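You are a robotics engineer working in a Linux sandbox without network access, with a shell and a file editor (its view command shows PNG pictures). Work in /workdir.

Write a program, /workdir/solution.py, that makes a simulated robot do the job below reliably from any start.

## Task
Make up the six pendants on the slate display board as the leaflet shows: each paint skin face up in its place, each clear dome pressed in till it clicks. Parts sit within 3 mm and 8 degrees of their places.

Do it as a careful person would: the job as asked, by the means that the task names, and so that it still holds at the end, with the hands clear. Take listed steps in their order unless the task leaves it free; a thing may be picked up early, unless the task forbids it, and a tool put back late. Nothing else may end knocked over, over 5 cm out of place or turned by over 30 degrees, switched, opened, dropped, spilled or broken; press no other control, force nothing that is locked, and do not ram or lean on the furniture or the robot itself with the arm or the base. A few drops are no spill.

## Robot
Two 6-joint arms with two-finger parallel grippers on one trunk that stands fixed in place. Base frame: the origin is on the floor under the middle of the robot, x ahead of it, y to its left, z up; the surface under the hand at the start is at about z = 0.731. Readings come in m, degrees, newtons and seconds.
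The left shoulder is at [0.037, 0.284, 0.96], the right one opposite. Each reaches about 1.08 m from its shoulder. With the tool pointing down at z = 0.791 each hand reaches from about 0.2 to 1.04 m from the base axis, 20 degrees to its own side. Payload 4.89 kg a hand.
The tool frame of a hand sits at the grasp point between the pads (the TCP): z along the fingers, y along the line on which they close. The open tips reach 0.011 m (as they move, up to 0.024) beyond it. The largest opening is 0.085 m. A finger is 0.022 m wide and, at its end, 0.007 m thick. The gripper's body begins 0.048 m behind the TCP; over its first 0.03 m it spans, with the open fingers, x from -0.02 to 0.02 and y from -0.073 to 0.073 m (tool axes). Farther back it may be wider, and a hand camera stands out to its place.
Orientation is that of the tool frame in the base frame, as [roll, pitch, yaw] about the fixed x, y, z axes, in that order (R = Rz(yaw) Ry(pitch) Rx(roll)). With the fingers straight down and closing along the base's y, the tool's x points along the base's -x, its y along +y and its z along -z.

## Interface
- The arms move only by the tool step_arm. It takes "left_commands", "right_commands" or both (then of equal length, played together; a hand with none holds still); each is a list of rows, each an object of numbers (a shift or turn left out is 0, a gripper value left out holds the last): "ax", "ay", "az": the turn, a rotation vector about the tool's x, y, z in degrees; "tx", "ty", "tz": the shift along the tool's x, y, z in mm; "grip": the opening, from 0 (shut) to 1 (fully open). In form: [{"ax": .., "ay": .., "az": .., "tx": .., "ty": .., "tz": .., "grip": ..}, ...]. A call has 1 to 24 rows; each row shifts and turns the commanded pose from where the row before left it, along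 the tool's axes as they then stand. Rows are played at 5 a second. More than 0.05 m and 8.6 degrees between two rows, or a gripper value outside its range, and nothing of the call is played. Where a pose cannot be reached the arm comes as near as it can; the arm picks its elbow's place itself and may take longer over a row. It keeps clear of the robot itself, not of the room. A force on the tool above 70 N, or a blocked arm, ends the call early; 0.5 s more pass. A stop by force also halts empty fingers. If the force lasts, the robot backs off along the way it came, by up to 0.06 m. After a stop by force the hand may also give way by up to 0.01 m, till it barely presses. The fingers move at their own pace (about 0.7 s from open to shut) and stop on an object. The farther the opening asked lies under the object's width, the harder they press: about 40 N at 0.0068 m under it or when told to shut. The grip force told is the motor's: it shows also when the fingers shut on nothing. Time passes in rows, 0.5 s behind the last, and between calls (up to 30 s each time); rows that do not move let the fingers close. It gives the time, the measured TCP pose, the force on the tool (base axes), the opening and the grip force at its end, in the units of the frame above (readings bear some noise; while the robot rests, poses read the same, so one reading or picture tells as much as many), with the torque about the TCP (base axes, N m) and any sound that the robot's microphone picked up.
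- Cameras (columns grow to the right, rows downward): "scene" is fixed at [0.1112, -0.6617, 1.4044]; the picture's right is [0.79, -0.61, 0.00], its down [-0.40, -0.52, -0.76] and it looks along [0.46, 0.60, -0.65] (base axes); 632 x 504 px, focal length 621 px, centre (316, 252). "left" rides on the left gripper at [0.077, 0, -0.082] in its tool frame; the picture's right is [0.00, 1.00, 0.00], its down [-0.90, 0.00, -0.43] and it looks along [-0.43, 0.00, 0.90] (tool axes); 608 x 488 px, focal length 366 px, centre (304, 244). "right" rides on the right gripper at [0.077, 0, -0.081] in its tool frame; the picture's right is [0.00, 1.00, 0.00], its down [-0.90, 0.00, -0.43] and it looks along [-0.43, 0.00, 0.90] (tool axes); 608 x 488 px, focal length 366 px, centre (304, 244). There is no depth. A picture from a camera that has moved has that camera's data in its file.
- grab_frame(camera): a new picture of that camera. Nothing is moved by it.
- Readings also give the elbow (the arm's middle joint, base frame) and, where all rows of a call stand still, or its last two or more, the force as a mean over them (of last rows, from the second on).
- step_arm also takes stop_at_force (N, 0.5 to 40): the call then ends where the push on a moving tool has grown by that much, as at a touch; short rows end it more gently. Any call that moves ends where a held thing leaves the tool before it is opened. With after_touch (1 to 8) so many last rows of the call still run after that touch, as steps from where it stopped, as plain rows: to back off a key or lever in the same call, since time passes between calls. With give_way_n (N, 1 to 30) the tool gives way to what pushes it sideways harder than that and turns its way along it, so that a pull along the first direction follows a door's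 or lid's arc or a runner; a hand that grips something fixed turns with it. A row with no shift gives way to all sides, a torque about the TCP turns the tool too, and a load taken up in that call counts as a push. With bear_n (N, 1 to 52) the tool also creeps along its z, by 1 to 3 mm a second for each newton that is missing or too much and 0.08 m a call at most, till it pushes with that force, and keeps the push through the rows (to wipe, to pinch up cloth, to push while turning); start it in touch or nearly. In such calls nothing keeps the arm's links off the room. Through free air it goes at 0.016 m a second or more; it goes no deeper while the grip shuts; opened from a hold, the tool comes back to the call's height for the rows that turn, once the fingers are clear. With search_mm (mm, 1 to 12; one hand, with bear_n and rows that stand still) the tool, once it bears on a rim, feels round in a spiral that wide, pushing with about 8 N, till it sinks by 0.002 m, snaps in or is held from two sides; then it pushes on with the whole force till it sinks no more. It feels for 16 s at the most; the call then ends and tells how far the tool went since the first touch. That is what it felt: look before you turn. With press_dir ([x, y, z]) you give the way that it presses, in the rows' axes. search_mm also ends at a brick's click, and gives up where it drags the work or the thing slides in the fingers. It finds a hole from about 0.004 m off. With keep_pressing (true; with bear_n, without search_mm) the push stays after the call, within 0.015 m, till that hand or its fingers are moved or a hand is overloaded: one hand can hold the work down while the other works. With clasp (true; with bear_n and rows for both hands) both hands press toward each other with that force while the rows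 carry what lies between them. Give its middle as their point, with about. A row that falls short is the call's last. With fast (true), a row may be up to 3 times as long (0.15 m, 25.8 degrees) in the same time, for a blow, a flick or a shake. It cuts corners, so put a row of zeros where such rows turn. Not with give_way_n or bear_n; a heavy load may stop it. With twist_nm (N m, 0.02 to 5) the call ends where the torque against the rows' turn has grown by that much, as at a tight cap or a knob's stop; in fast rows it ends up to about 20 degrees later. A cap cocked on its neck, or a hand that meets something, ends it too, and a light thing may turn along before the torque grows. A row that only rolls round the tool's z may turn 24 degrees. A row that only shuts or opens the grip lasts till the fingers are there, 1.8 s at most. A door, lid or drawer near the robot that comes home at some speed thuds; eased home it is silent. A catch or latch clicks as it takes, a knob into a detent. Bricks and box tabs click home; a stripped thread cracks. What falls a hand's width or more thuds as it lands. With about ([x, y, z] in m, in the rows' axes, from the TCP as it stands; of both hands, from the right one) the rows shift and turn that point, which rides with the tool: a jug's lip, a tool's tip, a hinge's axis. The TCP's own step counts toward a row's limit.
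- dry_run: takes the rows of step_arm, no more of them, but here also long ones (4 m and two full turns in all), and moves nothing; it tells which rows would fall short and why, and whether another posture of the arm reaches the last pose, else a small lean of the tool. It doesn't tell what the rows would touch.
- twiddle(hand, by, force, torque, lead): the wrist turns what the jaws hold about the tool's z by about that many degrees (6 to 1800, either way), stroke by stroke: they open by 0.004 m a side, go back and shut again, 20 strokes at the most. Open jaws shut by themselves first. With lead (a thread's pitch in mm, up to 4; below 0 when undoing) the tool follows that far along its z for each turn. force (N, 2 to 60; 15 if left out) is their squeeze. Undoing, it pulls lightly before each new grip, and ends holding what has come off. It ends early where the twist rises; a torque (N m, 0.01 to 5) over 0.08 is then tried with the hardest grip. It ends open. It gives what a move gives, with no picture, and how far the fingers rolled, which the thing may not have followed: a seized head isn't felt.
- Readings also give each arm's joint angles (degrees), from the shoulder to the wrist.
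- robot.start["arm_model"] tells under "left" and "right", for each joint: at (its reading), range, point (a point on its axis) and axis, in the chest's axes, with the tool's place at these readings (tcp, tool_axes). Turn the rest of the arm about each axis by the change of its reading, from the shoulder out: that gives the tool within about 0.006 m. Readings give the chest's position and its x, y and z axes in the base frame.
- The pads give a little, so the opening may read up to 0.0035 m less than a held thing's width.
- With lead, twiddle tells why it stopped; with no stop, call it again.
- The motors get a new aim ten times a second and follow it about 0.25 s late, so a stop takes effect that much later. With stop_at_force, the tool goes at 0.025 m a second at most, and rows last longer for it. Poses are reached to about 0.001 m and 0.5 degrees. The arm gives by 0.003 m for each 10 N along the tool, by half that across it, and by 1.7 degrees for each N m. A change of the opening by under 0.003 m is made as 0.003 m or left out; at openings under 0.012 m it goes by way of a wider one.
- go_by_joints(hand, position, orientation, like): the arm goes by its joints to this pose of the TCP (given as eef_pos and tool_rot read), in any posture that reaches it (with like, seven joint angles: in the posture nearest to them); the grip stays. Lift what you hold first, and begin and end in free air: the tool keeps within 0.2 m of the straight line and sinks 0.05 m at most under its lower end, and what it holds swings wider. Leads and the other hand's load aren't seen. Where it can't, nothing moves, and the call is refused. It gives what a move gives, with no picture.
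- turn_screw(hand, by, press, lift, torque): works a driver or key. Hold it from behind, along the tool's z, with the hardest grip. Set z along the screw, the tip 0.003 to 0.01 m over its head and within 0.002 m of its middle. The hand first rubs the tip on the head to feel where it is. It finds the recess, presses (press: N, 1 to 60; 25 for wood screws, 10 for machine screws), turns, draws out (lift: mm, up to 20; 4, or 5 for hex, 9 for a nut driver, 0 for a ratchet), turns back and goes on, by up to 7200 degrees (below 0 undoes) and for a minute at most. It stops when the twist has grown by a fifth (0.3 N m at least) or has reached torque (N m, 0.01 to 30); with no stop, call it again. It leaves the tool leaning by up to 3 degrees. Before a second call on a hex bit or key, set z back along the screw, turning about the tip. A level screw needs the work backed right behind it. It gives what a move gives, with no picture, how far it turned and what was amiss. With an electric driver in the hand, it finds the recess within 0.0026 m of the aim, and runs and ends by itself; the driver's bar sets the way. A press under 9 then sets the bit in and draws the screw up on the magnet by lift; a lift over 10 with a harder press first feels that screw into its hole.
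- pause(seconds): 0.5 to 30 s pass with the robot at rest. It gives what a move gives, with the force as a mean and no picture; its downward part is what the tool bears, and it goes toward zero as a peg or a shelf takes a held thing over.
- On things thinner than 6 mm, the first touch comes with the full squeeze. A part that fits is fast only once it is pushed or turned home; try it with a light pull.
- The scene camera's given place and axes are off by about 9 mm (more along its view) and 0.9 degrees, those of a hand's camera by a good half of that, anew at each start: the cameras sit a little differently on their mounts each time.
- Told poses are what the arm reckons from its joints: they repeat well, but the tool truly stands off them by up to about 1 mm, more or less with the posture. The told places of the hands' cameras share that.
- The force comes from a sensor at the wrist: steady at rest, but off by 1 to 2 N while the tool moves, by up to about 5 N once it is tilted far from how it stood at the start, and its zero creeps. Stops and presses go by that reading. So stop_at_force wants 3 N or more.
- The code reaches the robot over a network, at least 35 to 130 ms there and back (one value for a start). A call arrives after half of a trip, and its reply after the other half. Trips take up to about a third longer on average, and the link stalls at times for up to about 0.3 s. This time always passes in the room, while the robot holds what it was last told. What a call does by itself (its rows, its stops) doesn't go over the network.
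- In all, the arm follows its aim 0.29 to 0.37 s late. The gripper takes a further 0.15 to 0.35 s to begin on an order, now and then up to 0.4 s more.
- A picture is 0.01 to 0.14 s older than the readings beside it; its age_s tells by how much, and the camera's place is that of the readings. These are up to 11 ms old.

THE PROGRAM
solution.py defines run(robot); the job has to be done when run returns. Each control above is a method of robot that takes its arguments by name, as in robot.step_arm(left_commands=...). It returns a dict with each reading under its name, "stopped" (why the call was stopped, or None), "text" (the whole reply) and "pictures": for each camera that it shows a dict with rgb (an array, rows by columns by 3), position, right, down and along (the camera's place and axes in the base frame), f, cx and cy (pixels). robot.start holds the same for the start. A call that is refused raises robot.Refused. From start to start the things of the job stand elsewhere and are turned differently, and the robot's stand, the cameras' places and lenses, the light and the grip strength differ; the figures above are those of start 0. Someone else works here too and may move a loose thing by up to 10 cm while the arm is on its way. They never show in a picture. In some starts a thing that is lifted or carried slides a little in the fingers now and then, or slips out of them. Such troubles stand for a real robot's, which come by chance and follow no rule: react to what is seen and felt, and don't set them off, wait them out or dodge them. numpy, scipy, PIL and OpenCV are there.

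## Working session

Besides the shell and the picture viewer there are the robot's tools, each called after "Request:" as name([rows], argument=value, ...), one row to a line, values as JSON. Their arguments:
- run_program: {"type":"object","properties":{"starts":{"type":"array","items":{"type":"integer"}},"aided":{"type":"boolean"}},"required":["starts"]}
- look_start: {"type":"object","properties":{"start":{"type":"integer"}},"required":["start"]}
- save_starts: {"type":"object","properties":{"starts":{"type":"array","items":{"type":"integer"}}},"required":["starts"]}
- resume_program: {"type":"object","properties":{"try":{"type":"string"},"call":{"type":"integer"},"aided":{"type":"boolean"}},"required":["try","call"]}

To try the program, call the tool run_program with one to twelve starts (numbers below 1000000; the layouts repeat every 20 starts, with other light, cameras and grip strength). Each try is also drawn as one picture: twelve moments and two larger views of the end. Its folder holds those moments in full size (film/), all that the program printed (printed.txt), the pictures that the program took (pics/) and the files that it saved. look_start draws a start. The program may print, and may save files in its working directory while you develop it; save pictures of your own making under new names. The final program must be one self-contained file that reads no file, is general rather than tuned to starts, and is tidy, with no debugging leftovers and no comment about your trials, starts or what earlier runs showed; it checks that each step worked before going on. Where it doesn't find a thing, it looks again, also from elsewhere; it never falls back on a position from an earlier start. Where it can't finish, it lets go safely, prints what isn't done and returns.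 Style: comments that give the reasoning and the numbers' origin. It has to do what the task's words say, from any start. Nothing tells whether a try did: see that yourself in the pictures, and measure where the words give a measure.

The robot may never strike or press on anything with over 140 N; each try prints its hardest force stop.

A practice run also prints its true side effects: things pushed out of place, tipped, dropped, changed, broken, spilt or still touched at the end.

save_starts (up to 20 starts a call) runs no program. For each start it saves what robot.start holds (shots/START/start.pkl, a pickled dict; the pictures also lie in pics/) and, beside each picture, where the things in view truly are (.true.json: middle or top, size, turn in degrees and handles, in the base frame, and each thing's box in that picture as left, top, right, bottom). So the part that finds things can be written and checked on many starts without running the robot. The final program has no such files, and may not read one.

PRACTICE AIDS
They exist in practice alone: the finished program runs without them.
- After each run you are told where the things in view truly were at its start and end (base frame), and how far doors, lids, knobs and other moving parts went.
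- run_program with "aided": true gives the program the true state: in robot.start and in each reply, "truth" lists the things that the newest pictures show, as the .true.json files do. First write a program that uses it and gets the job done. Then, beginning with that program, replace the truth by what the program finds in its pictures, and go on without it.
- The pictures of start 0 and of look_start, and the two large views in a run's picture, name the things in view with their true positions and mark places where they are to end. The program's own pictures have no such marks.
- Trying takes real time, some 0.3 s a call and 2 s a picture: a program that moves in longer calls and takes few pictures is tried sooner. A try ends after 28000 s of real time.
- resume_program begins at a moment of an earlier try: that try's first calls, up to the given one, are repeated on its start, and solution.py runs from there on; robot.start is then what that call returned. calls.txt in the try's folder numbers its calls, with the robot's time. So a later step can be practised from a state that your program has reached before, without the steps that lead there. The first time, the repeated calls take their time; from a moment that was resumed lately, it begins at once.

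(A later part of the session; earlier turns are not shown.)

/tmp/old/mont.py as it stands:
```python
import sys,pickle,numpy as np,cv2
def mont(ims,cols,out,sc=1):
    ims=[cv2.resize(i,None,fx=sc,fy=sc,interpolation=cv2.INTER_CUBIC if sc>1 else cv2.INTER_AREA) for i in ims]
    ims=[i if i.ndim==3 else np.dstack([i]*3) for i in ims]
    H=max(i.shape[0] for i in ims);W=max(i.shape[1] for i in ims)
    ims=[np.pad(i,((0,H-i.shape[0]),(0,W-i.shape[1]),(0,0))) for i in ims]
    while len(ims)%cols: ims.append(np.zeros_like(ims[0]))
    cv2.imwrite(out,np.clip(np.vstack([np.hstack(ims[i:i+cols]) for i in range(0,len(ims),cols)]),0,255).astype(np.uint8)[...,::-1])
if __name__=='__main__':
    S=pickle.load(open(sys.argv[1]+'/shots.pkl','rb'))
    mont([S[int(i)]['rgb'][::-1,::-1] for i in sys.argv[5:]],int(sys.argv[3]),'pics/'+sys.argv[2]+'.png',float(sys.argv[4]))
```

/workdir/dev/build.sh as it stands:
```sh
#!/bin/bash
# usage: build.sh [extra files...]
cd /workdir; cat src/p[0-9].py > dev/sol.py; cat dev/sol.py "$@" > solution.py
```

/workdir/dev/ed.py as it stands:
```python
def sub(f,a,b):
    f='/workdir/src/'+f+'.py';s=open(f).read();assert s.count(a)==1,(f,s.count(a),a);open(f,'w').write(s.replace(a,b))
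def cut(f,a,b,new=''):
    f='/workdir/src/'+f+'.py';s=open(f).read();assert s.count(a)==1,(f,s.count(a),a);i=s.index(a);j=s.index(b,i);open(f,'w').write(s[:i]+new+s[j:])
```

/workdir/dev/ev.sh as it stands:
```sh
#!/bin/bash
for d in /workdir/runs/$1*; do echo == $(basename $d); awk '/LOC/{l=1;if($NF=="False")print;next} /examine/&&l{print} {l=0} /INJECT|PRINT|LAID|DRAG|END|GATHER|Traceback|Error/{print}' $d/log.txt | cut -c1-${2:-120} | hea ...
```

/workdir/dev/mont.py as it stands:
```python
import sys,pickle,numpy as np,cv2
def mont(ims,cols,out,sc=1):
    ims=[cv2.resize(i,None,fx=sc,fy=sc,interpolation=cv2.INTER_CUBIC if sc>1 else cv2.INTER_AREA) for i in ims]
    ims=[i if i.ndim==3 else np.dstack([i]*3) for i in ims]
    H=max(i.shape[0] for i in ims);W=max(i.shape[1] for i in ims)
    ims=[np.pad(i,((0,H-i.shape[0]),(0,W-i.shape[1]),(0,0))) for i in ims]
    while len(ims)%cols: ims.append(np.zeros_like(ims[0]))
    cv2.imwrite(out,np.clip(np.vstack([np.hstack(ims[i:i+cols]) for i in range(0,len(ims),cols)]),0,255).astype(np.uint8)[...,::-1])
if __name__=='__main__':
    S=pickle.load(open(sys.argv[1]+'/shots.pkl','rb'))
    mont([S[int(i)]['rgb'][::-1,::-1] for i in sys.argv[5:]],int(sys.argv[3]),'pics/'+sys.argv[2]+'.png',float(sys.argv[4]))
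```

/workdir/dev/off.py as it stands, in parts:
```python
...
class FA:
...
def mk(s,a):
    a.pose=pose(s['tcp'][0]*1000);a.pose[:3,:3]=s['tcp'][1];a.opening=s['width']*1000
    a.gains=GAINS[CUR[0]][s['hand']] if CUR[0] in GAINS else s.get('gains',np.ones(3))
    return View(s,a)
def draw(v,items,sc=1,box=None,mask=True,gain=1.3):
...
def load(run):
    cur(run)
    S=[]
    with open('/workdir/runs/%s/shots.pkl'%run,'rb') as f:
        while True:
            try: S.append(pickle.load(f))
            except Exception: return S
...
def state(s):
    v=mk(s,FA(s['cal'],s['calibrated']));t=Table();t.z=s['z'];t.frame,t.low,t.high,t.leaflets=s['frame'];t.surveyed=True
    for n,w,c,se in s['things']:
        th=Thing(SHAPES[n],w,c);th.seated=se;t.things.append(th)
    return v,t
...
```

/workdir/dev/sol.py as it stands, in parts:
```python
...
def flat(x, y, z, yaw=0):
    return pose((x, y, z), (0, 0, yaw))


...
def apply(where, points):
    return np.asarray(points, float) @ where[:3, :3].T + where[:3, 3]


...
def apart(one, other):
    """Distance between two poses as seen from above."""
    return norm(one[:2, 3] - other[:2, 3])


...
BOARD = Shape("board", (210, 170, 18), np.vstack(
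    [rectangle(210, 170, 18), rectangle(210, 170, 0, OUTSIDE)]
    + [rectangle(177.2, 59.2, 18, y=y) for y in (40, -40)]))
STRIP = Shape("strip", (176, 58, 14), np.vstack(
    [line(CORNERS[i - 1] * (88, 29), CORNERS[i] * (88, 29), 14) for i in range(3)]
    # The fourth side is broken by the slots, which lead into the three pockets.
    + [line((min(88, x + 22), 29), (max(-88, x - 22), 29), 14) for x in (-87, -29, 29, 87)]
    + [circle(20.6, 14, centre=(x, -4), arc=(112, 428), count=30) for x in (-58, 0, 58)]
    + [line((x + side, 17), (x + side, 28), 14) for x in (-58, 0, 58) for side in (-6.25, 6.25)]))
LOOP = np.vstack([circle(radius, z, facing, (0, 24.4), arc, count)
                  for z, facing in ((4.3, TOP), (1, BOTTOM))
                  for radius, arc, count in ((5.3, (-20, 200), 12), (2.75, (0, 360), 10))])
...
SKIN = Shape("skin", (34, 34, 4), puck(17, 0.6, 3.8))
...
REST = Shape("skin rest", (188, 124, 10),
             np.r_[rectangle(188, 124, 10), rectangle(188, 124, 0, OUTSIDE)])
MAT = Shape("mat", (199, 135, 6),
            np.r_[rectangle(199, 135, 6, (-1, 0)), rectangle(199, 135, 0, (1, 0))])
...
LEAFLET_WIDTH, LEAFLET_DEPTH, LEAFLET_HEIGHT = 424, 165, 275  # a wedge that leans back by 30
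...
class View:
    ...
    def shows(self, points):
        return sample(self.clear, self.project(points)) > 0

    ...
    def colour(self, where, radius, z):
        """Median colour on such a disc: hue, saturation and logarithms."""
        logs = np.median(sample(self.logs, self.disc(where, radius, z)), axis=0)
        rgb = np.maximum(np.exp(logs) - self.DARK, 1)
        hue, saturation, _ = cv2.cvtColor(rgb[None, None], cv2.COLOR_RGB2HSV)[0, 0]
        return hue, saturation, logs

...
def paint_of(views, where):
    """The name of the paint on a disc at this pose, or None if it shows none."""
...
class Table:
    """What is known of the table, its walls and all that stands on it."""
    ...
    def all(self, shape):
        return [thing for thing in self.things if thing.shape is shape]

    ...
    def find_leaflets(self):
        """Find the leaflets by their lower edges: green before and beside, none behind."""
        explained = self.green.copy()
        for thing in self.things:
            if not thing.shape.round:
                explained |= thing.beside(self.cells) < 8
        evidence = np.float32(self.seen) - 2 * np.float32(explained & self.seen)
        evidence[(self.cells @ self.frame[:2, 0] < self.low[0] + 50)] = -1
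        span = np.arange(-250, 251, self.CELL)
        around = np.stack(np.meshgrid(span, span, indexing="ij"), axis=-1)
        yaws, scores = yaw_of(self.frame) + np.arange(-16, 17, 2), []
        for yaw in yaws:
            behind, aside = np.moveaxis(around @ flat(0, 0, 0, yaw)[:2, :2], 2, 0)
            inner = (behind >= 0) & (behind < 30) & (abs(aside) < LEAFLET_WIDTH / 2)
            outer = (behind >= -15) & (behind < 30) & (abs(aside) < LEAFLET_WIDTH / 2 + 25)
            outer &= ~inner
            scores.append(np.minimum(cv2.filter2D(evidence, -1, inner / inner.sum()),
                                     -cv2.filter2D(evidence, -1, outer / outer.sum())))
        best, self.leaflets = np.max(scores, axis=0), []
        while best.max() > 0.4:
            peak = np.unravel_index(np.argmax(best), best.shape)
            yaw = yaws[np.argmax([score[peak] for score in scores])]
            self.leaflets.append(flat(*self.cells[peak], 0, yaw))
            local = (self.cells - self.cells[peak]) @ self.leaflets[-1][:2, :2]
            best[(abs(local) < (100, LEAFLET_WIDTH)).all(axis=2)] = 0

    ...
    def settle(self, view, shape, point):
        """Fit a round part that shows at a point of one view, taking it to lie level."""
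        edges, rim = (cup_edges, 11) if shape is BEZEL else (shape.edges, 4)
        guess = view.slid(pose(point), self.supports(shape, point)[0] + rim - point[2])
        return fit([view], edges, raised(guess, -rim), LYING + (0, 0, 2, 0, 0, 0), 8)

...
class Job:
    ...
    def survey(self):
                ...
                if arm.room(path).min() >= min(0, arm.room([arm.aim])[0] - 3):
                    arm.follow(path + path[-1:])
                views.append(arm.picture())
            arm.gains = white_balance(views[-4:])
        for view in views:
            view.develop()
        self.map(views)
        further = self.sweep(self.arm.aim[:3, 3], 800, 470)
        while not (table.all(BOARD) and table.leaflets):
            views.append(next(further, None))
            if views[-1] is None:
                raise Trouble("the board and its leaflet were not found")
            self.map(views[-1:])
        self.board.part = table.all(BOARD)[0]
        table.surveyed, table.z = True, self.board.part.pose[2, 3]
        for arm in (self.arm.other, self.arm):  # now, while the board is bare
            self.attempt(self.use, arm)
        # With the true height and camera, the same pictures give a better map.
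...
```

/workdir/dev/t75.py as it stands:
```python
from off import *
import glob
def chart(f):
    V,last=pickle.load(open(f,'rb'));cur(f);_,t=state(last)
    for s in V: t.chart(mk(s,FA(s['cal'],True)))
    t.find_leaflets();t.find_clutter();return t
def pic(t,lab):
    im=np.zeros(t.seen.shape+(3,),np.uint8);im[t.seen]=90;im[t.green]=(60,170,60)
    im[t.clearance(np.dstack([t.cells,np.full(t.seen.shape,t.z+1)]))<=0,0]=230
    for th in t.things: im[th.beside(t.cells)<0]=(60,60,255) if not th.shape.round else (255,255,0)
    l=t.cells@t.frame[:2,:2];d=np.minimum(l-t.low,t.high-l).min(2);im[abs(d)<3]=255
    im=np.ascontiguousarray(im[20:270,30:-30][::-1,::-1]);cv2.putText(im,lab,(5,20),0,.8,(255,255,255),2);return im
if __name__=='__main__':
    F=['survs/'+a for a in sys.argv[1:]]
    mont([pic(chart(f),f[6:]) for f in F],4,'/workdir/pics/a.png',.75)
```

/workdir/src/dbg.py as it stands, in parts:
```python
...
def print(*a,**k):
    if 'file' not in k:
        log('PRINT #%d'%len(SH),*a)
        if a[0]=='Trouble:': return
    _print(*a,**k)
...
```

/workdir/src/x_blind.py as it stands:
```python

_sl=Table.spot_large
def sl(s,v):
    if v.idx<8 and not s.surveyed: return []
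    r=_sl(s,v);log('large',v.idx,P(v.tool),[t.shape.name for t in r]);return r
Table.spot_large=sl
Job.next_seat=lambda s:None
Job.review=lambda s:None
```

```bash
cd /workdir; for s in 286 320 330 335; do echo == $s; cut -c1-200 runs/036_start$s/log.txt | head -45; done
```

```text
== 286
  32.4 large 8 (587.8 198.9 1111.2 y0.1 t179.9) ['board', 'strip', 'mat']
  85.0 lower touch True tips 14.0
  86.7 calibrate right [ 0.1  -6.13  2.05 -0.37 -0.2   0.09] on strip (596.0 212.5 726.6 y-103.5 t0.1) TRUE d(0.0 -0.5) foot727 y-103 t0
 136.2 lower touch True tips 18.0
 137.8 calibrate left [ 7.58  6.14  5.11 -0.35  0.01 -0.17] on board (800.7 241.7 726.5 y74.9 t0.1) TRUE d(-0.3 -0.3) foot727 y-104 t0
 137.8 large 0 (456.6 217.3 1144.9 y-0.1 t154.9) ['strip']
 137.8 large 1 (456.6 216.9 1145.1 y-0.0 t160.0) ['board', 'strip', 'strip', 'skin rest', 'mat']
 137.8 large 2 (456.5 217.0 1145.0 y80.2 t179.8) ['board', 'strip']
 137.8 large 3 (456.6 216.9 1145.0 y0.1 t179.9) ['board', 'strip']
 137.8 large 4 (464.9 -277.2 1145.3 y0.0 t155.0) []
 137.8 large 5 (463.8 -277.4 1145.6 y-0.0 t159.9) ['skin rest', 'mat']
 137.8 large 6 (464.5 -277.1 1144.8 y-80.1 t179.9) []
 137.8 large 7 (464.4 -277.1 1144.8 y0.0 t179.9) ['mat']
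 137.8 large 8 (587.8 198.9 1111.2 y0.1 t179.9) ['board', 'strip', 'mat']
 169.8 large 23 (799.9 226.4 945.6 y-105.1 t179.9) ['board', 'strip']
 169.8 survey z 726.6 board(800,241) strip(596,215) mat(672,-74) strip(876,570) skin rest(837,-56) bezel(529,397) pink(874,-52) bezel(626,407) bezel(550,504) blue(805,-120) bezel(679,480) purple(800,-
 169.8 PRINT #24 Not done: upper strip, lower strip, bezel of the red pendant, bezel of the yellow pendant, bezel of the green pendant, bezel of the blue pendant, bezel of the purple pendant, bezel of
 169.8 END real 176 cpu 65 pics 24
== 320
  31.9 large 8 (613.3 121.6 1110.7 y0.1 t179.8) ['board']
  82.8 PRINT #16 Trouble: the hand cannot stand upright there
  93.9 large 16 (600.5 91.9 991.2 y1.4 t168.2) ['board']
 118.9 PRINT #24 Trouble: the hand cannot stand upright there
 130.2 large 24 (603.9 90.2 989.4 y1.3 t168.2) ['board']
 155.1 PRINT #32 Trouble: the hand cannot stand upright there
 166.4 large 32 (604.8 91.0 989.9 y1.1 t167.8) ['board']
 191.4 PRINT #40 Trouble: the hand cannot stand upright there
 202.6 large 40 (604.9 90.5 990.3 y1.1 t168.0) ['board']
 227.6 PRINT #48 Trouble: the hand cannot stand upright there
 238.6 large 48 (604.4 90.7 990.0 y1.1 t168.2) ['board']
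 263.4 PRINT #56 Trouble: the hand cannot stand upright there
 274.6 large 56 (604.3 89.9 990.2 y1.1 t168.0) ['board']
 274.6 PRINT #57 Trouble: the right camera could not be calibrated
 306.3 PRINT #64 Trouble: the hand cannot stand upright there
 316.6 large 64 (606.0 87.6 988.8 y-4.1 t168.0) ['board']
 340.6 PRINT #72 Trouble: the hand cannot stand upright there
 350.6 large 72 (606.1 87.1 988.7 y-4.0 t168.2) ['board']
 374.5 PRINT #80 Trouble: the hand cannot stand upright there
 384.4 large 80 (606.4 87.0 988.0 y-3.7 t167.9) ['board']
 408.3 PRINT #88 Trouble: the hand cannot stand upright there
 418.4 large 88 (606.7 86.3 988.5 y-4.1 t167.9) ['board']
 442.3 PRINT #96 Trouble: the hand cannot stand upright there
 452.2 large 96 (606.8 87.1 988.7 y-4.0 t167.7) ['board']
 476.1 PRINT #104 Trouble: the hand cannot stand upright there
 486.5 large 104 (606.5 86.7 988.2 y-4.0 t168.1) ['board']
 486.5 PRINT #105 Trouble: the left camera could not be calibrated
 486.5 large 0 (581.4 78.9 1145.1 y0.0 t154.9) ['board', 'strip']
 486.5 large 1 (581.7 78.0 1144.8 y0.0 t160.0) []
 486.5 large 2 (581.8 79.0 1145.1 y79.8 t179.8) ['board', 'strip', 'strip']
 486.5 large 3 (582.0 78.7 1144.8 y0.1 t179.9) ['board']
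 486.5 large 4 (618.5 -356.4 1145.3 y-0.0 t155.0) []
 486.5 large 5 (618.7 -356.5 1144.9 y0.0 t160.1) []
 486.5 large 6 (618.8 -356.7 1144.5 y-80.0 t179.9) []
 486.5 large 7 (618.7 -356.7 1145.2 y-0.1 t179.8) []
 486.5 large 8 (613.3 121.6 1110.7 y0.1 t179.8) ['board']
 518.1 large 105 (559.5 91.9 946.0 y-4.0 t180.0) ['board']
 518.1 survey z 726.5 board(545,89) strip(355,116) strip(584,473) dome(389,-162) blue(568,-230) bezel(559,330) purple(566,-165) bezel(460,364) green(562,-114) bezel(354,299) yellow(622,-231) bezel(454
 518.1 PRINT #106 Not done: upper strip, lower strip, bezel of the red pendant, bezel of the yellow pendant, bezel of the green pendant, bezel of the blue pendant, bezel of the purple pendant, bezel o
 518.1 END real 472 cpu 167 pics 106
== 330
  32.0 large 8 (567.9 187.5 1111.0 y0.0 t180.0) ['board']
  58.5 PRINT #16 Trouble: the hand cannot stand upright there
  68.5 large 16 (587.7 115.0 987.5 y-11.4 t167.9) ['board']
  90.4 PRINT #24 Trouble: the hand cannot stand upright there
 100.3 large 24 (588.7 111.9 988.2 y-11.3 t168.0) ['board']
 122.5 PRINT #32 Trouble: the hand cannot stand upright there
 132.6 large 32 (589.9 111.3 987.6 y-11.2 t167.8) ['board']
 154.7 PRINT #40 Trouble: the hand cannot stand upright there
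 165.0 large 40 (589.9 111.4 987.1 y-11.5 t167.8) ['board']
 187.0 PRINT #48 Trouble: the hand cannot stand upright there
 197.0 large 48 (588.9 111.5 987.5 y-11.2 t168.0) ['board']
 218.9 PRINT #56 Trouble: the hand cannot stand upright there
 228.9 large 56 (589.1 111.4 987.5 y-11.4 t167.9) ['board']
 228.9 PRINT #57 Trouble: the right camera could not be calibrated
 257.3 PRINT #64 Trouble: the hand cannot stand upright there
 267.8 large 64 (592.2 121.0 985.5 y-1.8 t167.9) ['board']
 289.0 PRINT #72 Trouble: the hand cannot stand upright there
 299.4 large 72 (590.9 121.8 985.7 y-2.2 t168.0) ['board']
 320.8 PRINT #80 Trouble: the hand cannot stand upright there
 330.8 large 80 (591.7 122.6 985.5 y-2.1 t168.2) ['board']
 352.4 PRINT #88 Trouble: the hand cannot stand upright there
 362.3 large 88 (589.3 123.9 985.6 y-2.0 t167.9) ['board']
 384.0 PRINT #96 Trouble: the hand cannot stand upright there
 394.1 large 96 (589.4 124.3 985.4 y-2.2 t168.1) ['board']
 415.4 PRINT #104 Trouble: the hand cannot stand upright there
 425.2 large 104 (589.4 124.2 985.7 y-2.2 t167.9) ['board']
 425.2 PRINT #105 Trouble: the left camera could not be calibrated
 425.2 large 0 (597.8 227.7 1145.2 y-0.1 t154.9) ['board', 'strip', 'strip']
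 425.2 large 1 (598.1 228.1 1145.0 y-0.0 t159.9) []
 425.2 large 2 (598.2 227.6 1145.3 y79.9 t179.7) ['strip']
 425.2 large 3 (597.8 227.5 1145.0 y-0.1 t179.8) ['board', 'strip']
 425.2 large 4 (632.4 -272.2 1145.3 y0.1 t154.9) ['strip']
 425.2 large 5 (632.6 -272.1 1145.6 y0.2 t160.0) []
 425.2 large 6 (632.5 -272.0 1144.9 y-80.1 t180.0) []
 425.2 large 7 (632.4 -272.0 1145.0 y-0.1 t180.0) []
 425.2 large 8 (567.9 187.5 1111.0 y0.0 t180.0) ['board']
 456.9 large 105 (547.9 126.4 942.9 y-2.2 t179.8) ['board']
 456.9 survey z 723.7 board(534,124) strip(581,554) strip(351,98) bezel(534,269) bezel(357,483) bezel(458,435) pink(588,-104) blue(518,-167) green(521,-40) bezel(303,338) red(585,-38) bezel(389,560) d
 456.9 PRINT #106 Not done: upper strip, lower strip, bezel of the red pendant, bezel of the yellow pendant, bezel of the green pendant, bezel of the blue pendant, bezel of the purple pendant, bezel o
 456.9 END real 441 cpu 168 pics 106
== 335
  29.7 large 8 (598.1 168.6 1110.9 y0.1 t179.9) ['board', 'strip']
  55.4 PRINT #16 Trouble: the hand cannot stand upright there
  66.9 large 16 (509.5 147.2 1121.3 y-25.4 t179.8) ['board', 'strip', 'strip']
  89.2 PRINT #24 Trouble: the hand cannot stand upright there
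 100.6 large 24 (508.6 146.0 1121.1 y-25.1 t179.6) ['board', 'strip', 'strip']
 135.7 PRINT #32 Trouble: the hand cannot stand upright there
 142.4 large 32 (369.1 109.5 1013.5 y-150.0 t179.9) ['strip']
 179.1 PRINT #40 Trouble: the hand cannot stand upright there
 185.8 large 40 (377.4 116.0 1009.4 y-150.6 t179.9) ['strip']
 230.9 PRINT #48 Trouble: the hand cannot stand upright there
 236.7 large 48 (669.1 270.7 996.0 y-81.6 t154.9) ['strip']
 242.0 PRINT #50 Trouble: the views of the strip do not agree
 246.5 large 50 (669.7 274.4 986.3 y-81.6 t154.8) ['strip']
 246.5 PRINT #51 Trouble: the right camera could not be calibrated
 281.3 PRINT #58 Trouble: the hand cannot stand upright there
 292.4 large 58 (577.5 166.1 1010.1 y28.9 t168.2) ['board']
 319.8 PRINT #66 Trouble: the hand cannot stand upright there
 332.5 large 66 (517.6 147.4 1119.7 y-31.1 t179.7) ['board', 'strip', 'strip']
 372.8 lower touch True tips 6.5
 374.5 calibrate left [ 2.46  1.3   8.65 -0.01 -0.3   0.45] on strip (657.6 381.3 741.7 y-105.0 t0.3) TRUE d(0.6 1.3) foot741 y-104 t0
 374.5 large 0 (534.2 218.4 1144.8 y-0.0 t154.9) ['board', 'strip']
 374.5 large 1 (534.0 218.2 1144.9 y-0.2 t160.0) ['strip']
 374.5 large 2 (534.5 218.8 1144.9 y79.9 t179.9) ['strip']
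 374.5 large 3 (534.3 218.7 1144.9 y0.1 t179.9) ['board', 'strip']
 374.5 large 4 (442.3 -247.5 1145.1 y-0.1 t155.2) ['strip']
 374.5 large 5 (441.9 -248.4 1144.9 y-0.0 t160.1) []
 374.5 large 6 (442.2 -247.7 1144.5 y-80.0 t179.7) []
 374.5 large 7 (442.1 -247.7 1144.6 y-0.2 t179.9) []
 374.5 large 8 (598.1 168.6 1110.9 y0.1 t179.9) ['board', 'strip']
 407.0 large 74 (532.5 126.0 960.5 y-104.6 t179.7) ['board', 'strip']
 407.0 survey z 741.7 board(534,137) strip(659,379) strip(376,113) bezel(542,317) bezel(346,256) dome(281,-32) bezel(435,349) bezel(471,446) dome(661,89) bezel(541,515) purple(573,-181) pink(632,-140)
 407.0 PRINT #75 Not done: upper strip, lower strip, bezel of the red pendant, bezel of the yellow pendant, bezel of the green pendant, bezel of the blue pendant, bezel of the purple pendant, bezel of
 407.0 END real 368 cpu 125 pics 75
```

```bash
cd /workdir/dev; cat > t85.py <<'E'
from off import *
from t75 import chart,pic
import glob
seen=set()
for f in sorted(glob.glob('survs/*'),key=lambda f:int(f[6:])%20):
    t=chart(f);A=t.things;o=[]
    for drop in ((),(MAT,),(REST,),(MAT,REST),(MAT,REST,STRIP)):
        t.things=[x for x in A if x.shape not in drop];t.find_leaflets()
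        L=[apply(inv(t.frame),l[:3,3])[:2]-(t.low[0],0) for l in t.leaflets]
        if not drop: L0=L;o.append(' '.join('(%d,%d)'%tuple(l) for l in L))
        else: o.append(' '.join('+(%d,%d)'%tuple(l) for l in L if all(norm(l-m)>15 for m in L0))+' '.join('-(%d,%d)'%tuple(l) for l in L0 if all(norm(l-m)>15 for m in L)))
    print(f[6:],'depth %d'%(t.high[0]-t.low[0]),'board %d'%(apply(inv(t.frame),t.all(BOARD)[0].middle)[0]-t.low[0]),' | '.join(o),flush=True)
E
python t85.py; python - <<'E'
from off import *
from t75 import pic
ims=[]
for n in (320,330,335):
    S=load('036_start%d'%n);_,t=state(S[10]);L=t.leaflets
    for s in S[:9]: t.chart(mk(dict(s,gains=[x['gains'] for x in S if x['hand']==s['hand']][-1]),FA()))
    ims.append(pic(t,str(n)))
mont(ims,3,'/workdir/pics/a.png',1.2)
E
```

```text
300 depth 704 board 264 (407,103) (693,-298) (697,671) (690,-723) (428,-906) |  |  |  | +(71,-58)
100 depth 700 board 259 (401,108) (696,-458) (690,641) (101,-1033) |  |  |  | +(69,-63)
220 depth 707 board 264 (407,103) (699,-283) (695,-743) |  |  |  | +(71,-43)
200 depth 704 board 214 (406,97) (694,-607) (696,-182) (701,672) (423,-912) |  | +(298,-50) | +(298,-50) | +(68,-66) +(298,-50)
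0 depth 698 board 260 (398,104) (685,-263) (687,641) (619,-907) |  |  |  | +(67,-33)
260 depth 720 board 261 (405,110) (710,-200) (710,-625) (690,690) |  |  |  | +(75,-60)
261 depth 704 board 305 (450,27) (699,-799) (699,-369) (697,541) (465,-842) |  |  |  | +(68,-65)
301 depth 719 board 319 (469,7) (712,526) (716,-604) (216,-1056) |  |  |  | +(87,-70)
201 depth 731 board 313 (484,169) (722,-482) (722,638) (64,1005) |  |  |  | +(101,86)
221 depth 707 board 310 (455,27) (704,-659) (702,541) (699,-234) |  |  |  | +(78,-65)
41 depth 701 board 309 (454,27) (697,-629) (697,526) |  |  |  | +(77,-65)
101 depth 710 board 309 (454,36) (701,-586) (706,538) |  |  |  | +(77,-68)
241 depth 703 board 307 (451,26) (692,-587) (698,538) |  |  |  | +(73,-53)
202 depth 710 board 290 (455,193) (701,-304) (699,-730) |  |  |  | +(96,74)
262 depth 717 board 288 (460,177) (709,-524) (439,-813) |  |  |  | +(94,44)
222 depth 711 board 284 (444,185) (703,-354) |  |  |  | +(88,74)
203 depth 706 board 284 (458,224) (700,-447) (696,696) |  |  |  | +(85,125)
263 depth 709 board 284 (459,169) (699,-413) (696,611) (53,1122) (427,-796) |  |  |  | +(85,77)
303 depth 698 board 282 (453,207) (685,-361) (694,681) |  |  |  | +(84,137)
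103 depth 705 board 287 (460,156) (696,-467) (697,647) (425,-786) |  |  |  | +(88,74)
264 depth 716 board 293 (439,201) (706,-306) (704,704) |  |  |  | 
204 depth 706 board 296 (438,214) (698,-529) (696,-99) (701,729) (429,-818) |  |  |  | 
104 depth 714 board 290 (438,212) (705,-522) (707,-97) (704,717) (435,-815) |  |  |  | 
224 depth 701 board 292 (433,209) (695,-412) (692,684) |  |  |  | 
205 depth 705 board 284 (443,123) (697,-258) (697,-697) |  |  |  | +(86,-91)
105 depth 702 board 279 (439,140) (693,-441) (694,671) (422,-935) |  |  |  | +(81,-58)
285 depth 709 board 287 (445,139) (698,-341) (433,-935) (674,-826) (698,680) |  |  |  | +(88,-68)
106 depth 720 board 297 (441,125) (711,-239) (711,618) (710,-701) (433,-887) (50,1037) |  |  |  | +(73,-13)
206 depth 707 board 290 (436,124) (695,-472) (423,-872) |  |  |  | +(74,-17)
227 depth 702 board 274 (447,-66) (695,-588) (694,410) (425,-997) (52,914) |  |  |  | +(57,-91)
207 depth 703 board 273 (446,-54) (698,459) (692,-660) (423,-982) |  |  |  | +(55,-87)
267 depth 702 board 272 (447,1) (692,-585) (696,547) (421,-929) |  |  |  | +(54,-23)
107 depth 707 board 273 (448,-48) (700,-610) (700,466) (429,-991) |  |  |  | +(57,-68)
108 depth 704 board 273 (444,116) (697,-488) (696,647) (431,-913) (53,991) |  |  |  | 
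288 depth 710 board 273 (444,121) (699,-372) (421,-966) (690,548) |  |  |  | 
208 depth 707 board 273 (445,121) (698,-488) (426,-922) (687,653) |  |  |  | 
109 depth 705 board 299 (452,-14) (692,471) (697,-427) (428,-935) (696,-861) |  |  |  | +(68,-86)
209 depth 700 board 299 (448,1) (695,461) (692,-492) (50,975) (423,-934) |  |  |  | +(64,-71)
289 depth 702 board 297 (447,7) (696,-625) (692,490) (430,-927) |  |  |  | +(64,-67)
230 depth 701 board 289 (471,150) (696,-438) (692,602) (426,-858) |  |  |  | +(80,-21)
210 depth 699 board 345 (471,138) (693,-516) (691,694) |  | +(214,-25) | +(214,-25) | +(79,-24) +(214,-25)
270 depth 707 board 297 (479,132) (700,-429) (701,636) (692,-874) |  |  |  | +(90,-27)
231 depth 738 board 310 (466,91) (727,-607) (735,622) |  |  |  | +(92,-10)
211 depth 703 board 277 (435,87) (699,-719) (697,555) (695,-274) |  |  |  | +(62,-7)
291 depth 736 board 314 (471,97) (730,-529) (730,620) |  |  |  | +(98,-7)
212 depth 700 board 295 (429,-40) (691,433) (696,-507) (429,-980) |  |  |  | +(73,-139)
292 depth 704 board 299 (431,-52) (700,428) (692,-624) (427,-993) |  |  |  | +(73,-132)
233 depth 705 board 247 (457,295) (696,-342) (702,750) (54,1199) |  |  |  | +(71,151)
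213 depth 703 board 246 (456,290) (697,-352) (695,749) (52,1204) (693,73) |  |  |  | +(70,146)
273 depth 719 board 256 (468,279) (714,-282) (706,734) (51,1192) |  |  |  | +(82,163)
294 depth 716 board 270 (455,319) (705,-341) (428,-631) |  |  |  | +(74,236)
114 depth 714 board 267 (455,316) (700,-256) |  |  |  | +(73,235)
214 depth 745 board 294 (478,296) (703,-357) (420,-649) (742,778) |  |  |  | +(95,223)
235 depth 702 board 264 (465,242) (692,-471) (693,-45) (50,-918) (701,807) |  |  |  | +(81,21)
275 depth 712 board 263 (464,300) (705,-270) (428,-786) |  |  |  | +(77,71)
215 depth 703 board 266 (463,300) (697,-246) (55,1123) (427,-781) |  |  |  | +(82,71)
296 depth 707 board 273 (464,336) (687,-287) (698,809) (424,-664) |  |  |  | 
116 depth 705 board 270 (462,339) (695,-307) (426,-662) (701,816) |  |  |  | 
216 depth 708 board 273 (468,337) (693,-326) (419,-670) |  |  |  | 
277 depth 705 board 265 (434,156) (698,-455) (697,686) |  |  |  | +(72,48)
217 depth 709 board 271 (442,106) (707,-305) (438,-860) |  |  |  | +(79,-1)
117 depth 700 board 263 (430,186) (694,-490) (693,646) (74,1090) |  |  |  | +(67,63)
318 depth 722 board 294 (460,-136) (699,338) |  |  |  | +(91,-293)
278 depth 720 board 295 (462,-134) (698,353) (707,-626) |  |  |  | +(91,-293)
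218 depth 707 board 299 (459,-128) (698,334) (50,771) |  |  |  | +(92,-245)
118 depth 703 board 294 (457,-132) (696,342) |  |  |  | +(88,-286)
219 depth 702 board 305 (450,38) (698,-618) (694,511) |  |  |  | +(75,-95)
119 depth 706 board 306 (446,43) (700,-596) (696,514) |  |  |  | +(73,-117)
279 depth 710 board 313 (453,37) (704,-558) (707,506) |  |  |  | +(83,-130)
```

View /workdir/pics/a.png

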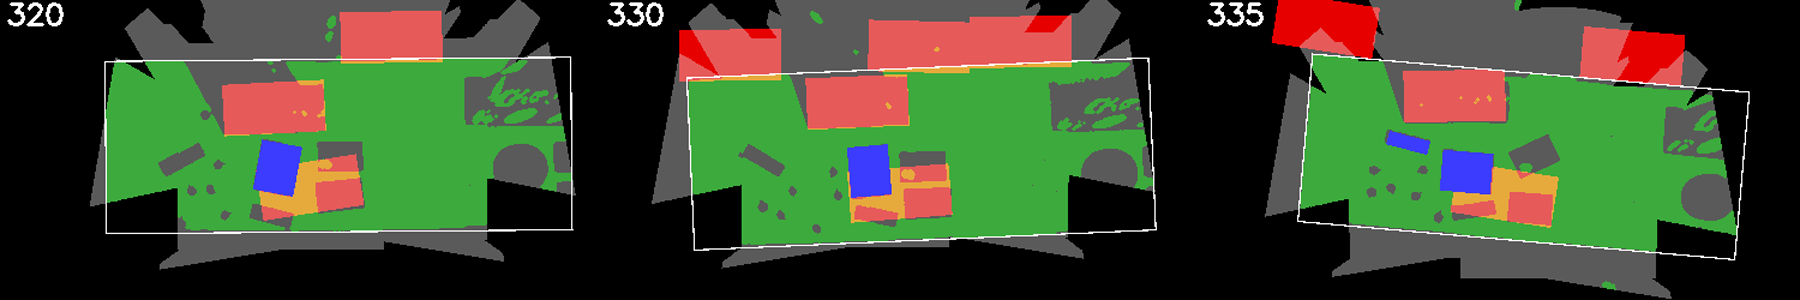

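```bash
cd /workdir/dev; python - <<'E'
from ed import *
sub('p3','''        evidence[(self.cells @ self.frame[:2, 0] < self.low[0] + 50)] = -1
''','')
sub('p3','''        best, self.leaflets = np.max(scores, axis=0), []
''','''        # They stand behind the work, in the rear half of the top, and need room to lean back.
        back = self.high[0] - self.cells @ self.frame[:2, 0]
        possible = (back > LEAFLET_DEPTH) & (back < (self.high[0] - self.low[0]) / 2)
        best, self.leaflets = np.max(scores, axis=0) * possible, []
''')
sub('p5','''        while not (table.all(BOARD) and table.leaflets):
''','''        while not any(apart(board.pose, leaflet) < LEAFLET_WIDTH
                      for board in table.all(BOARD) for leaflet in table.leaflets):
''')
E
./build.sh; python lint.py
sed -e 's/self.leaflets.append(flat(\*self.cells\[peak\], 0, yaw))/self.leaflets.append(flat(*self.cells[peak], best.max(), yaw))/' -i sol.py
cat > t85.py <<'E'
from off import *
from t75 import chart,pic
import glob
for f in sorted(glob.glob('survs/*'),key=lambda f:int(f[6:])%20):
    t=chart(f);V,last=pickle.load(open(f,'rb'));u=Table()
    for s in V: u.chart(mk(s,FA()))
    u.find_leaflets();o=[]
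    for tt in (t,u):
        o.append(' '.join('(%d,%d %.2f)'%tuple(apply(inv(tt.frame),l[:3,3])-(tt.high[0],0,0)) for l in tt.leaflets)+' half %d'%((tt.high[0]-tt.low[0])/2))
    print(f[6:],'%d'%min(apart(t.all(BOARD)[0].pose,l) for l in t.leaflets),' | '.join(o),flush=True)
E
python t85.py; ./build.sh
```

```text
undefined set() unused set()
300 144 (-297,103 0.95) (-276,-906 0.41) half 352 | (-285,93 0.95) (-267,-907 0.49) half 343
100 143 (-299,108 0.85) half 350 | (-296,103 0.96) half 349
220 144 (-299,103 0.89) half 353 | (-302,103 0.88) half 354
200 199 (-297,97 0.93) (-280,-912 0.42) half 352 | (-300,115 0.80) half 352
0 139 (-300,104 0.81) half 349 | (-301,103 0.90) half 354
260 144 (-315,110 0.89) half 360 | (-305,100 0.86) half 357
261 161 (-254,27 0.91) (-238,-842 0.40) half 352 | (-243,17 0.88) half 349
301 176 (-249,7 0.85) half 359 | (-250,32 0.85) half 354
201 174 (-247,169 0.88) half 365 | (-250,162 0.86) half 357
221 161 (-252,27 0.85) half 353 | (-253,27 0.92) half 360
41 160 (-247,27 0.92) half 350 | (-259,33 0.92) half 361
101 156 (-255,36 0.81) half 355 | (-248,11 0.92) half 351
241 159 (-251,26 0.87) half 351 | (-245,22 0.89) half 350
202 166 (-255,193 0.91) half 355 | (-253,185 0.85) half 352
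262 172 (-257,177 0.85) (-278,-813 0.41) half 358 | (-257,164 0.84) (-291,-826 0.46) half 360
222 160 (-267,185 0.82) half 355 | (-268,190 0.82) half 362
203 177 (-247,224 0.93) half 353 | (-246,222 0.89) half 357
263 178 (-249,169 0.91) (-281,-796 0.42) half 354 | (-246,164 0.82) (-271,-770 0.46) half 350
303 176 (-245,207 0.91) half 349 | (-237,226 0.90) half 343
103 177 (-245,156 0.92) (-279,-786 0.41) half 352 | (-247,154 0.87) (-280,-787 0.42) half 352
264 163 (-277,201 0.90) half 358 | (-276,200 0.95) half 362
204 162 (-267,214 0.92) (-276,-818 0.43) half 353 | (-277,210 0.85) (-281,-823 0.49) half 356
104 167 (-276,212 0.85) (-278,-815 0.44) half 357 | (-267,205 0.91) (-288,-821 0.44) half 359
224 160 (-268,209 0.93) half 350 | (-281,208 0.81) half 362
205 173 (-262,123 0.90) half 352 | (-279,142 0.88) half 366
105 180 (-263,140 0.91) (-280,-935 0.44) half 351 | (-267,127 0.83) (-276,-939 0.43) half 356
285 177 (-264,139 0.95) (-276,-935 0.47) half 354 | (-264,136 0.94) (-281,-934 0.49) half 361
106 152 (-278,125 0.91) (-286,-887 0.44) half 360 | (-282,131 0.88) (-287,-885 0.50) half 364
206 155 (-271,124 0.86) (-284,-872 0.63) half 353 | (-273,150 0.84) (-282,-857 0.48) half 356
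227 181 (-255,-66 0.92) (-276,-997 0.52) half 351 | (-257,-59 0.90) (-272,-974 0.46) half 355
207 181 (-256,-54 0.96) (-280,-982 0.63) half 351 | (-258,-50 0.90) (-285,-993 0.61) half 358
267 181 (-255,1 0.95) (-281,-929 0.62) half 351 | (-257,9 0.82) (-286,-896 0.62) half 358
107 183 (-259,-48 0.89) (-277,-991 0.65) half 353 | (-246,-53 0.91) (-274,-980 0.59) half 345
108 175 (-260,116 0.93) (-273,-913 0.51) half 352 | (-259,120 0.89) (-268,-902 0.47) half 353
288 176 (-265,121 0.88) (-289,-966 0.47) half 355 | (-251,107 0.87) (-267,-911 0.50) half 347
208 177 (-261,121 0.89) (-281,-922 0.55) half 353 | (-252,112 0.87) (-284,-920 0.49) half 353
109 163 (-252,-14 0.89) (-276,-935 0.51) half 352 | (-256,-27 0.83) (-291,-936 0.47) half 359
209 155 (-251,1 0.89) (-277,-934 0.48) half 350 | (-255,14 0.87) (-271,-931 0.51) half 356
289 155 (-255,7 0.88) (-272,-927 0.45) half 351 | (-254,-13 0.85) (-275,-933 0.49) half 357
230 186 (-229,150 0.95) (-275,-858 0.48) half 350 | (-242,139 0.89) half 360
210 134 (-227,138 0.95) half 349 | (-235,150 0.91) half 352
270 186 (-227,132 0.84) half 353 | (-224,127 0.85) half 349
231 196 (-272,91 0.96) half 369 | (-271,91 0.89) half 369
211 204 (-268,87 0.86) half 351 | (-264,87 0.93) half 352
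291 197 (-265,97 0.90) half 368 | (-263,72 0.90) half 378
212 141 (-270,-40 0.91) (-270,-980 0.50) half 350 | (-275,-54 0.92) half 359
292 141 (-273,-52 0.92) (-277,-993 0.64) half 352 | (-274,-37 0.83) (-274,-985 0.67) half 363
233 209 (-247,295 0.89) half 352 | (-248,301 0.89) (-281,-806 0.40) half 355
213 211 (-246,290 0.92) half 351 | (-251,280 0.91) half 353
273 212 (-251,279 0.92) half 359 | (-256,282 0.91) half 367
294 187 (-260,319 0.94) (-287,-631 0.43) half 358 | (-263,315 0.91) (-294,-636 0.46) half 362
114 192 (-259,316 0.88) half 357 | (-255,321 0.84) half 360
214 188 (-266,296 0.94) (-324,-649 0.56) half 372 | (-265,330 0.92) (-294,-622 0.60) half 364
235 210 (-236,242 0.87) half 351 | (-242,254 0.84) half 360
275 211 (-248,300 0.87) (-283,-786 0.44) half 356 | (-244,300 0.87) (-275,-781 0.45) half 350
215 208 (-239,300 0.81) (-275,-781 0.41) half 351 | (-231,297 0.80) half 346
296 191 (-243,336 0.94) (-282,-664 0.49) half 353 | (-249,332 0.89) (-300,-665 0.44) half 359
116 191 (-243,339 0.90) (-279,-662 0.44) half 352 | (-234,346 0.85) (-276,-652 0.45) half 355
216 195 (-240,337 0.81) (-289,-670 0.50) half 354 | (-241,338 0.87) (-283,-759 0.45) half 358
277 172 (-270,156 0.88) half 352 | (-262,170 0.82) half 352
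217 174 (-267,106 0.88) (-271,-860 0.63) half 354 | (-273,124 0.90) half 356
117 166 (-270,186 0.85) half 350 | (-274,154 0.91) half 360
318 169 (-262,-136 0.83) half 361 | (-262,-155 0.83) half 363
278 170 (-257,-134 0.86) half 360 | (-247,-124 0.78) half 356
218 162 (-247,-128 0.94) half 353 | (-249,-146 0.83) half 357
118 165 (-246,-132 0.92) half 351 | (-254,-130 0.89) half 363
219 145 (-251,38 0.94) half 351 | (-257,38 0.88) half 358
119 140 (-259,43 0.83) half 353 | (-253,22 0.92) (-244,-882 0.40) half 353
279 140 (-256,37 0.86) half 355 | (-263,38 0.92) half 363
```

```bash
cd /workdir/dev; ./build.sh src/dbg.py src/x_blind.py; ./ev.sh 035_start288 170 100; ./ev.sh 035_start291 170 10; grep -h "===" ../runs/035_start291/log.txt | cut -c1-60 | tr '\n' ';'
```

```text
== 035_start288
 244.7 PRINT #34 Trouble: the part has slipped out
 249.0 examine #35 (584.3 266.0 734.4 y-179.0 t19.8) level False TRUE d(0.3 -2.0) foot725 y-179 t20
 294.6 PRINT #38 Trouble: the part has slipped out
 306.1 examine #39 (582.1 267.5 734.5 y179.1 t19.7) level False TRUE d(-1.9 -0.5) foot725 y180 t20
 348.5 examine #41 (583.8 266.1 735.0 y179.9 t20.2) level False TRUE d(-0.2 -1.9) foot725 y180 t20
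 390.5 lay_down LAID (568.8 555.8 724.3 y180.0 t0.0)
 482.4 PRINT #62 Trouble: the part is not under the fingers
 529.4 LOC2 bezel 69 70 332 347 153 None 45 False
 540.0 PRINT #72 Trouble: the part is no longer where it was seen
 967.9 examine #144 (489.3 -26.9 731.8 y-180.0 t16.5) level False 
1002.4 lay_down LAID (430.1 49.4 724.3 y180.0 t0.0)
1166.8 examine #164 (377.1 -160.6 732.3 y135.2 t13.3) level False 
1188.0 PRINT #166 Trouble: the fingers did not close on the part
1283.8 examine #173 (383.5 -82.3 729.3 y-90.0 t19.8) level False 
1316.8 lay_down LAID (430.1 49.4 724.3 y-90.0 t0.0)
1444.2 PRINT #186 Trouble: the part has slipped out
1462.3 LOC3 dome 186 187 552 -40 1 None 80 False
1494.4 PRINT #190 Trouble: the part is no longer where it was seen
1567.8 drag DRAGGED (542.5 -106.4 739.3 y180.0 t180.0)
1577.2 examine #196 (545.1 -75.9 739.3 y-180.0 t180.0) level True 
1623.5 PRINT #198 Trouble: there is no free way for the arm
1637.2 lay_down LAID (459.3 377.5 741.3 y179.8 t173.0)
1676.5 examine #202 (458.4 379.6 739.3 y180.0 t180.0) level True 
1746.9 lay_down LAID (398.5 402.7 740.0 y-82.9 t65.0)
1763.6 examine #206 (410.5 387.8 724.3 y-180.0 t0.0) level True 
1843.0 PRINT #212 All six pendants are made up.
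1843.0 END real 2205 cpu 527 pics 212
== 035_start291
 935.3 LOC3 skin 131 132 644 -335 -0 green 80 False
 970.3 LOC3 skin 134 135 639 -192 -0 green 80 False
1008.9 LOC3 skin 137 138 517 -197 -0 green 80 False
1089.3 lay_down LAID (465.6 91.8 742.4 y-60.0 t0.0)
1607.0 PRINT #209 All six pendants are made up.
1607.0 END real 1978 cpu 390 pics 209
 188.2 find === upper strip try 1 #23 (318.6 122.5 742.5 y-1; 233.6 find === lower strip try 1 #30 (760.1 463.1 743.1 y-4; 308.4 find === bezel of the red pendant try 1 #37 (553.4 41; 350.3 find === bezel of the yellow pendant try 1 #44 (430.2; 390.8 find === bezel of the green pendant try 1 #51 (340.5 ; 436.2 find === bezel of the blue pendant try 1 #58 (433.3 4; 486.0 find === bezel of the purple pendant try 1 #65 (302.7; 534.3 find === bezel of the pink pendant try 1 #72 (342.7 5; 572.6 find === red skin try 1 #79 (604.3 -51.3 759.9 y0.0 t; 612.9 find === yellow skin try 1 #86 (611.3 -167.8 758.8 y-;1047.5 find === green skin try 1 #143 (542.8 -54.4 761.5 y18;1089.3 find === green skin try 2 #149 (465.6 91.8 742.4 y-60;1133.3 find === blue skin try 1 #156 (550.0 -177.1 760.4 y0.;1182.6 find === purple skin try 1 #163 (546.0 -115.5 759.7 y;1223.7 find === pink skin try 1 #170 (608.1 -111.8 760.8 y-0;1267.6 find === dome of the red pendant try 1 #177 (554.1 41;1318.6 find === dome of the yellow pendant try 1 #182 (438.3;1376.1 find === dome of the green pendant try 1 #187 (378.5 ;1428.2 find === dome of the blue pendant try 1 #192 (257.8 -;1490.6 find === dome of the purple pendant try 1 #197 (350.5;1549.1 find === dome of the pink pendant try 1 #202 (523.3 -;
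```

Request:
run_program(starts=[330], aided=true)

```text
start 330: the program ran to its end; ended at 162 s after 64 calls; force stops 0; side effects: none; picture: runs/037_start330/film.png
truly, at the start (base frame, m): slate display board middle [0.529, 0.125, 0.739], turned 5.0 degrees; display strip middle [0.348, 0.097, 0.737], turned 77.0 degrees; display strip middle [0.574, 0.558, 0.737], turned -121.0 degrees; pendant bezel middle [0.293, 0.335, 0.735], turned 128.0 degrees; red paint skin disc middle [0.578, -0.033, 0.751], turned -88.0 degrees; pendant bezel middle [0.445, 0.437, 0.735], turned 95.0 degrees; yellow paint skin disc middle [0.583, -0.157, 0.751], turned -88.0 degrees; pendant bezel middle [0.347, 0.482, 0.735], turned 126.0 degrees; green paint skin disc middle [0.516, -0.036, 0.751], turned -88.0 degrees; pendant bezel middle [0.436, 0.252, 0.735], turned -80.0 degrees; blue paint skin disc middle [0.521, -0.16, 0.751], turned -88.0 degrees; pendant bezel middle [0.387, 0.566, 0.735], turned -61.0 degrees; purple paint skin disc middle [0.518, -0.098, 0.751], turned -88.0 degrees; pendant bezel middle [0.524, 0.272, 0.735], turned 64.0 degrees; pink paint skin disc middle [0.58, -0.095, 0.751], turned -88.0 degrees; clear dome middle [0.393, -0.274, 0.737], turned 127.0 degrees
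truly, at the end (base frame, m): slate display board middle [0.529, 0.125, 0.739], turned 5.0 degrees; display strip middle [0.348, 0.097, 0.737], turned 77.0 degrees; display strip middle [0.574, 0.558, 0.737], turned -121.0 degrees; pendant bezel middle [0.293, 0.335, 0.735], turned 128.0 degrees; red paint skin disc middle [0.578, -0.033, 0.751], turned -88.0 degrees; pendant bezel middle [0.445, 0.437, 0.735], turned 95.0 degrees; yellow paint skin disc middle [0.583, -0.157, 0.751], turned -88.0 degrees; pendant bezel middle [0.347, 0.482, 0.735], turned 126.0 degrees; green paint skin disc middle [0.516, -0.036, 0.751], turned -88.0 degrees; pendant bezel middle [0.436, 0.252, 0.735], turned -80.0 degrees; blue paint skin disc middle [0.521, -0.16, 0.751], turned -88.0 degrees; purple paint skin disc middle [0.518, -0.098, 0.751], turned -88.0 degrees; pendant bezel middle [0.524, 0.272, 0.735], turned 64.0 degrees; pink paint skin disc middle [0.58, -0.095, 0.751], turned -88.0 degrees; clear dome middle [0.393, -0.274, 0.737], turned 127.0 degrees; clear dome middle [0.438, -0.107, 0.743], turned -27.0 degrees
Not done: upper strip, lower strip, bezel of the red pendant, bezel of the yellow pendant, bezel of the green pendant, bezel of the blue pendant, bezel of the purple pendant, bezel of the pink pendant, red skin, yellow skin, green skin, blue skin, purple skin, pink skin, dome of the red pendant, dome of the yellow pendant, dome of the green pendant, dome of the blue pendant, dome of the purple pendant, dome of the pink pendant
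```

```bash
cd /workdir/dev; grep survey ../runs/035_start291/log.txt | cut -c1-500; cat > t86.py <<'E'
from off import *
S=load('035_start291');ims=[]
W=flat(542.8,-54.4,761.4)
for i,s in enumerate(S[:146]):
    v,t=state(dict(s,cal=[x['cal'] for x in S if x['hand']==s['hand']][-1]));t.z=742.4
    if v.shows(apply(W,SKIN.hull)).all():
        w,sc=t.settle(v,SKIN,apply(W,(0,0,4)));h,sa,_=v.colour(w,12,4)
        print(i,s['hand'],s['why'][-25:],'%.2f h%.0f s%.2f'%(sc,h,sa),paint_of([v],w),[x.colour for x in t.all(SKIN)],int(norm(v.eye-W[:3,3])))
        ims.append(draw(v,[(LOOP[:1],w)],2,100,gain=1))
mont(ims,9,'/workdir/pics/a.png',1)
E
python t86.py
```

```text
 188.2 survey z 742.4 board(509,230) strip(318,122) mat(413,-138) strip(760,463) skin rest(575,-115) dome(378,-95) blue(549,-178) bezel(303,426) bezel(430,380) bezel(342,302) bezel(434,464) bezel(343,529) dome(256,-75) dome(436,-45) bezel(552,416) pink(607,-112) green(542,-56) dome(553,41) purple(545,-116) red(604,-51) yellow(609,-174) dome(351,-264) dome(522,-305)
1 left run/survey 0.76 h107 s0.65 green [] 521
3 left run/survey 0.78 h107 s0.64 green [] 540
5 right run/survey 0.69 h107 s0.65 green [] 501
7 right run/survey 0.76 h107 s0.62 green [] 520
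22 left survey/look 0.72 h108 s0.64 green ['blue', 'pink', 'green', 'purple', 'red', 'yellow'] 444
71 left ll/secure/sits/look_twice 0.72 h106 s0.64 green ['blue', 'pink', 'green', 'purple', 'red', 'yellow'] 442
79 left xamine/measure/look_twice 0.96 h113 s0.26 None ['blue', 'pink', 'green', 'purple', 'red', 'yellow'] 182
80 left xamine/measure/look_twice 0.76 h97 s0.45 green ['blue', 'pink', 'green', 'purple', 'red', 'yellow'] 218
81 left run/fill/pick/pick 0.90 h110 s0.53 green ['blue', 'pink', 'purple', 'yellow', 'red'] 130
82 left run/fill/pick/pick 0.92 h110 s0.57 green ['blue', 'pink', 'purple', 'yellow', 'red'] 122
93 left find/hunt/look 0.71 h107 s0.57 green ['yellow', 'red', 'blue', 'pink', 'purple'] 349
94 left find/hunt/look 0.74 h108 s0.59 green ['yellow', 'red', 'blue', 'pink', 'purple'] 326
96 left find/hunt/look 0.86 h93 s0.34 None ['yellow', 'red', 'blue', 'pink', 'purple'] 282
97 left find/hunt/look 0.54 h99 s0.47 green ['yellow', 'red', 'blue', 'pink', 'purple'] 357
103 left find/hunt/look 0.76 h110 s0.55 green ['yellow', 'red', 'blue', 'pink', 'purple'] 418
104 left find/hunt/look 0.93 h112 s0.38 green ['yellow', 'red', 'blue', 'pink', 'purple'] 347
105 left find/hunt/look 0.81 h90 s0.33 None ['yellow', 'red', 'blue', 'pink', 'purple'] 398
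106 left find/hunt/look 0.61 h99 s0.46 green ['yellow', 'red', 'blue', 'pink', 'purple'] 465
110 left find/hunt/look 0.65 h107 s0.65 green ['yellow', 'red', 'blue', 'pink', 'purple'] 520
111 left find/hunt/look 0.72 h108 s0.64 green ['yellow', 'red', 'blue', 'pink', 'purple'] 447
114 left find/hunt/look 0.67 h105 s0.57 green ['yellow', 'red', 'blue', 'pink', 'purple'] 509
133 right /hunt/measure/look_across 0.51 h102 s0.58 green ['yellow', 'red', 'blue', 'pink', 'purple'] 498
134 right hunt/measure/look_twice 0.59 h108 s0.54 green ['yellow', 'red', 'blue', 'pink', 'purple'] 256
135 right d/hunt/measure/look_twice 0.43 h106 s0.65 green ['yellow', 'red', 'blue', 'pink', 'purple'] 351
136 right /hunt/measure/look_across 0.50 h108 s0.67 green ['yellow', 'red', 'blue', 'pink', 'purple'] 302
138 right d/hunt/measure/look_twice 0.52 h107 s0.67 green ['yellow', 'red', 'blue', 'pink', 'purple'] 321
139 right /hunt/measure/look_across 0.49 h108 s0.68 green ['yellow', 'red', 'blue', 'pink', 'purple'] 241
140 right hunt/measure/look_twice 0.92 h117 s0.16 None ['yellow', 'red', 'blue', 'pink', 'purple'] 232
141 right d/hunt/measure/look_twice 0.83 h108 s0.66 green ['yellow', 'red', 'blue', 'pink', 'purple'] 252
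142 right /hunt/measure/look_across 0.48 h107 s0.58 green ['yellow', 'red', 'blue', 'pink', 'purple'] 234
143 right xamine/measure/look_twice 0.37 h110 s0.25 None ['yellow', 'red', 'blue', 'pink', 'purple', 'green'] 197
144 right xamine/measure/look_twice 0.43 h106 s0.65 green ['yellow', 'red', 'blue', 'pink', 'purple', 'green'] 196
145 right amine/measure/look_across 0.48 h105 s0.62 green ['yellow', 'red', 'blue', 'pink', 'purple', 'green'] 196
```

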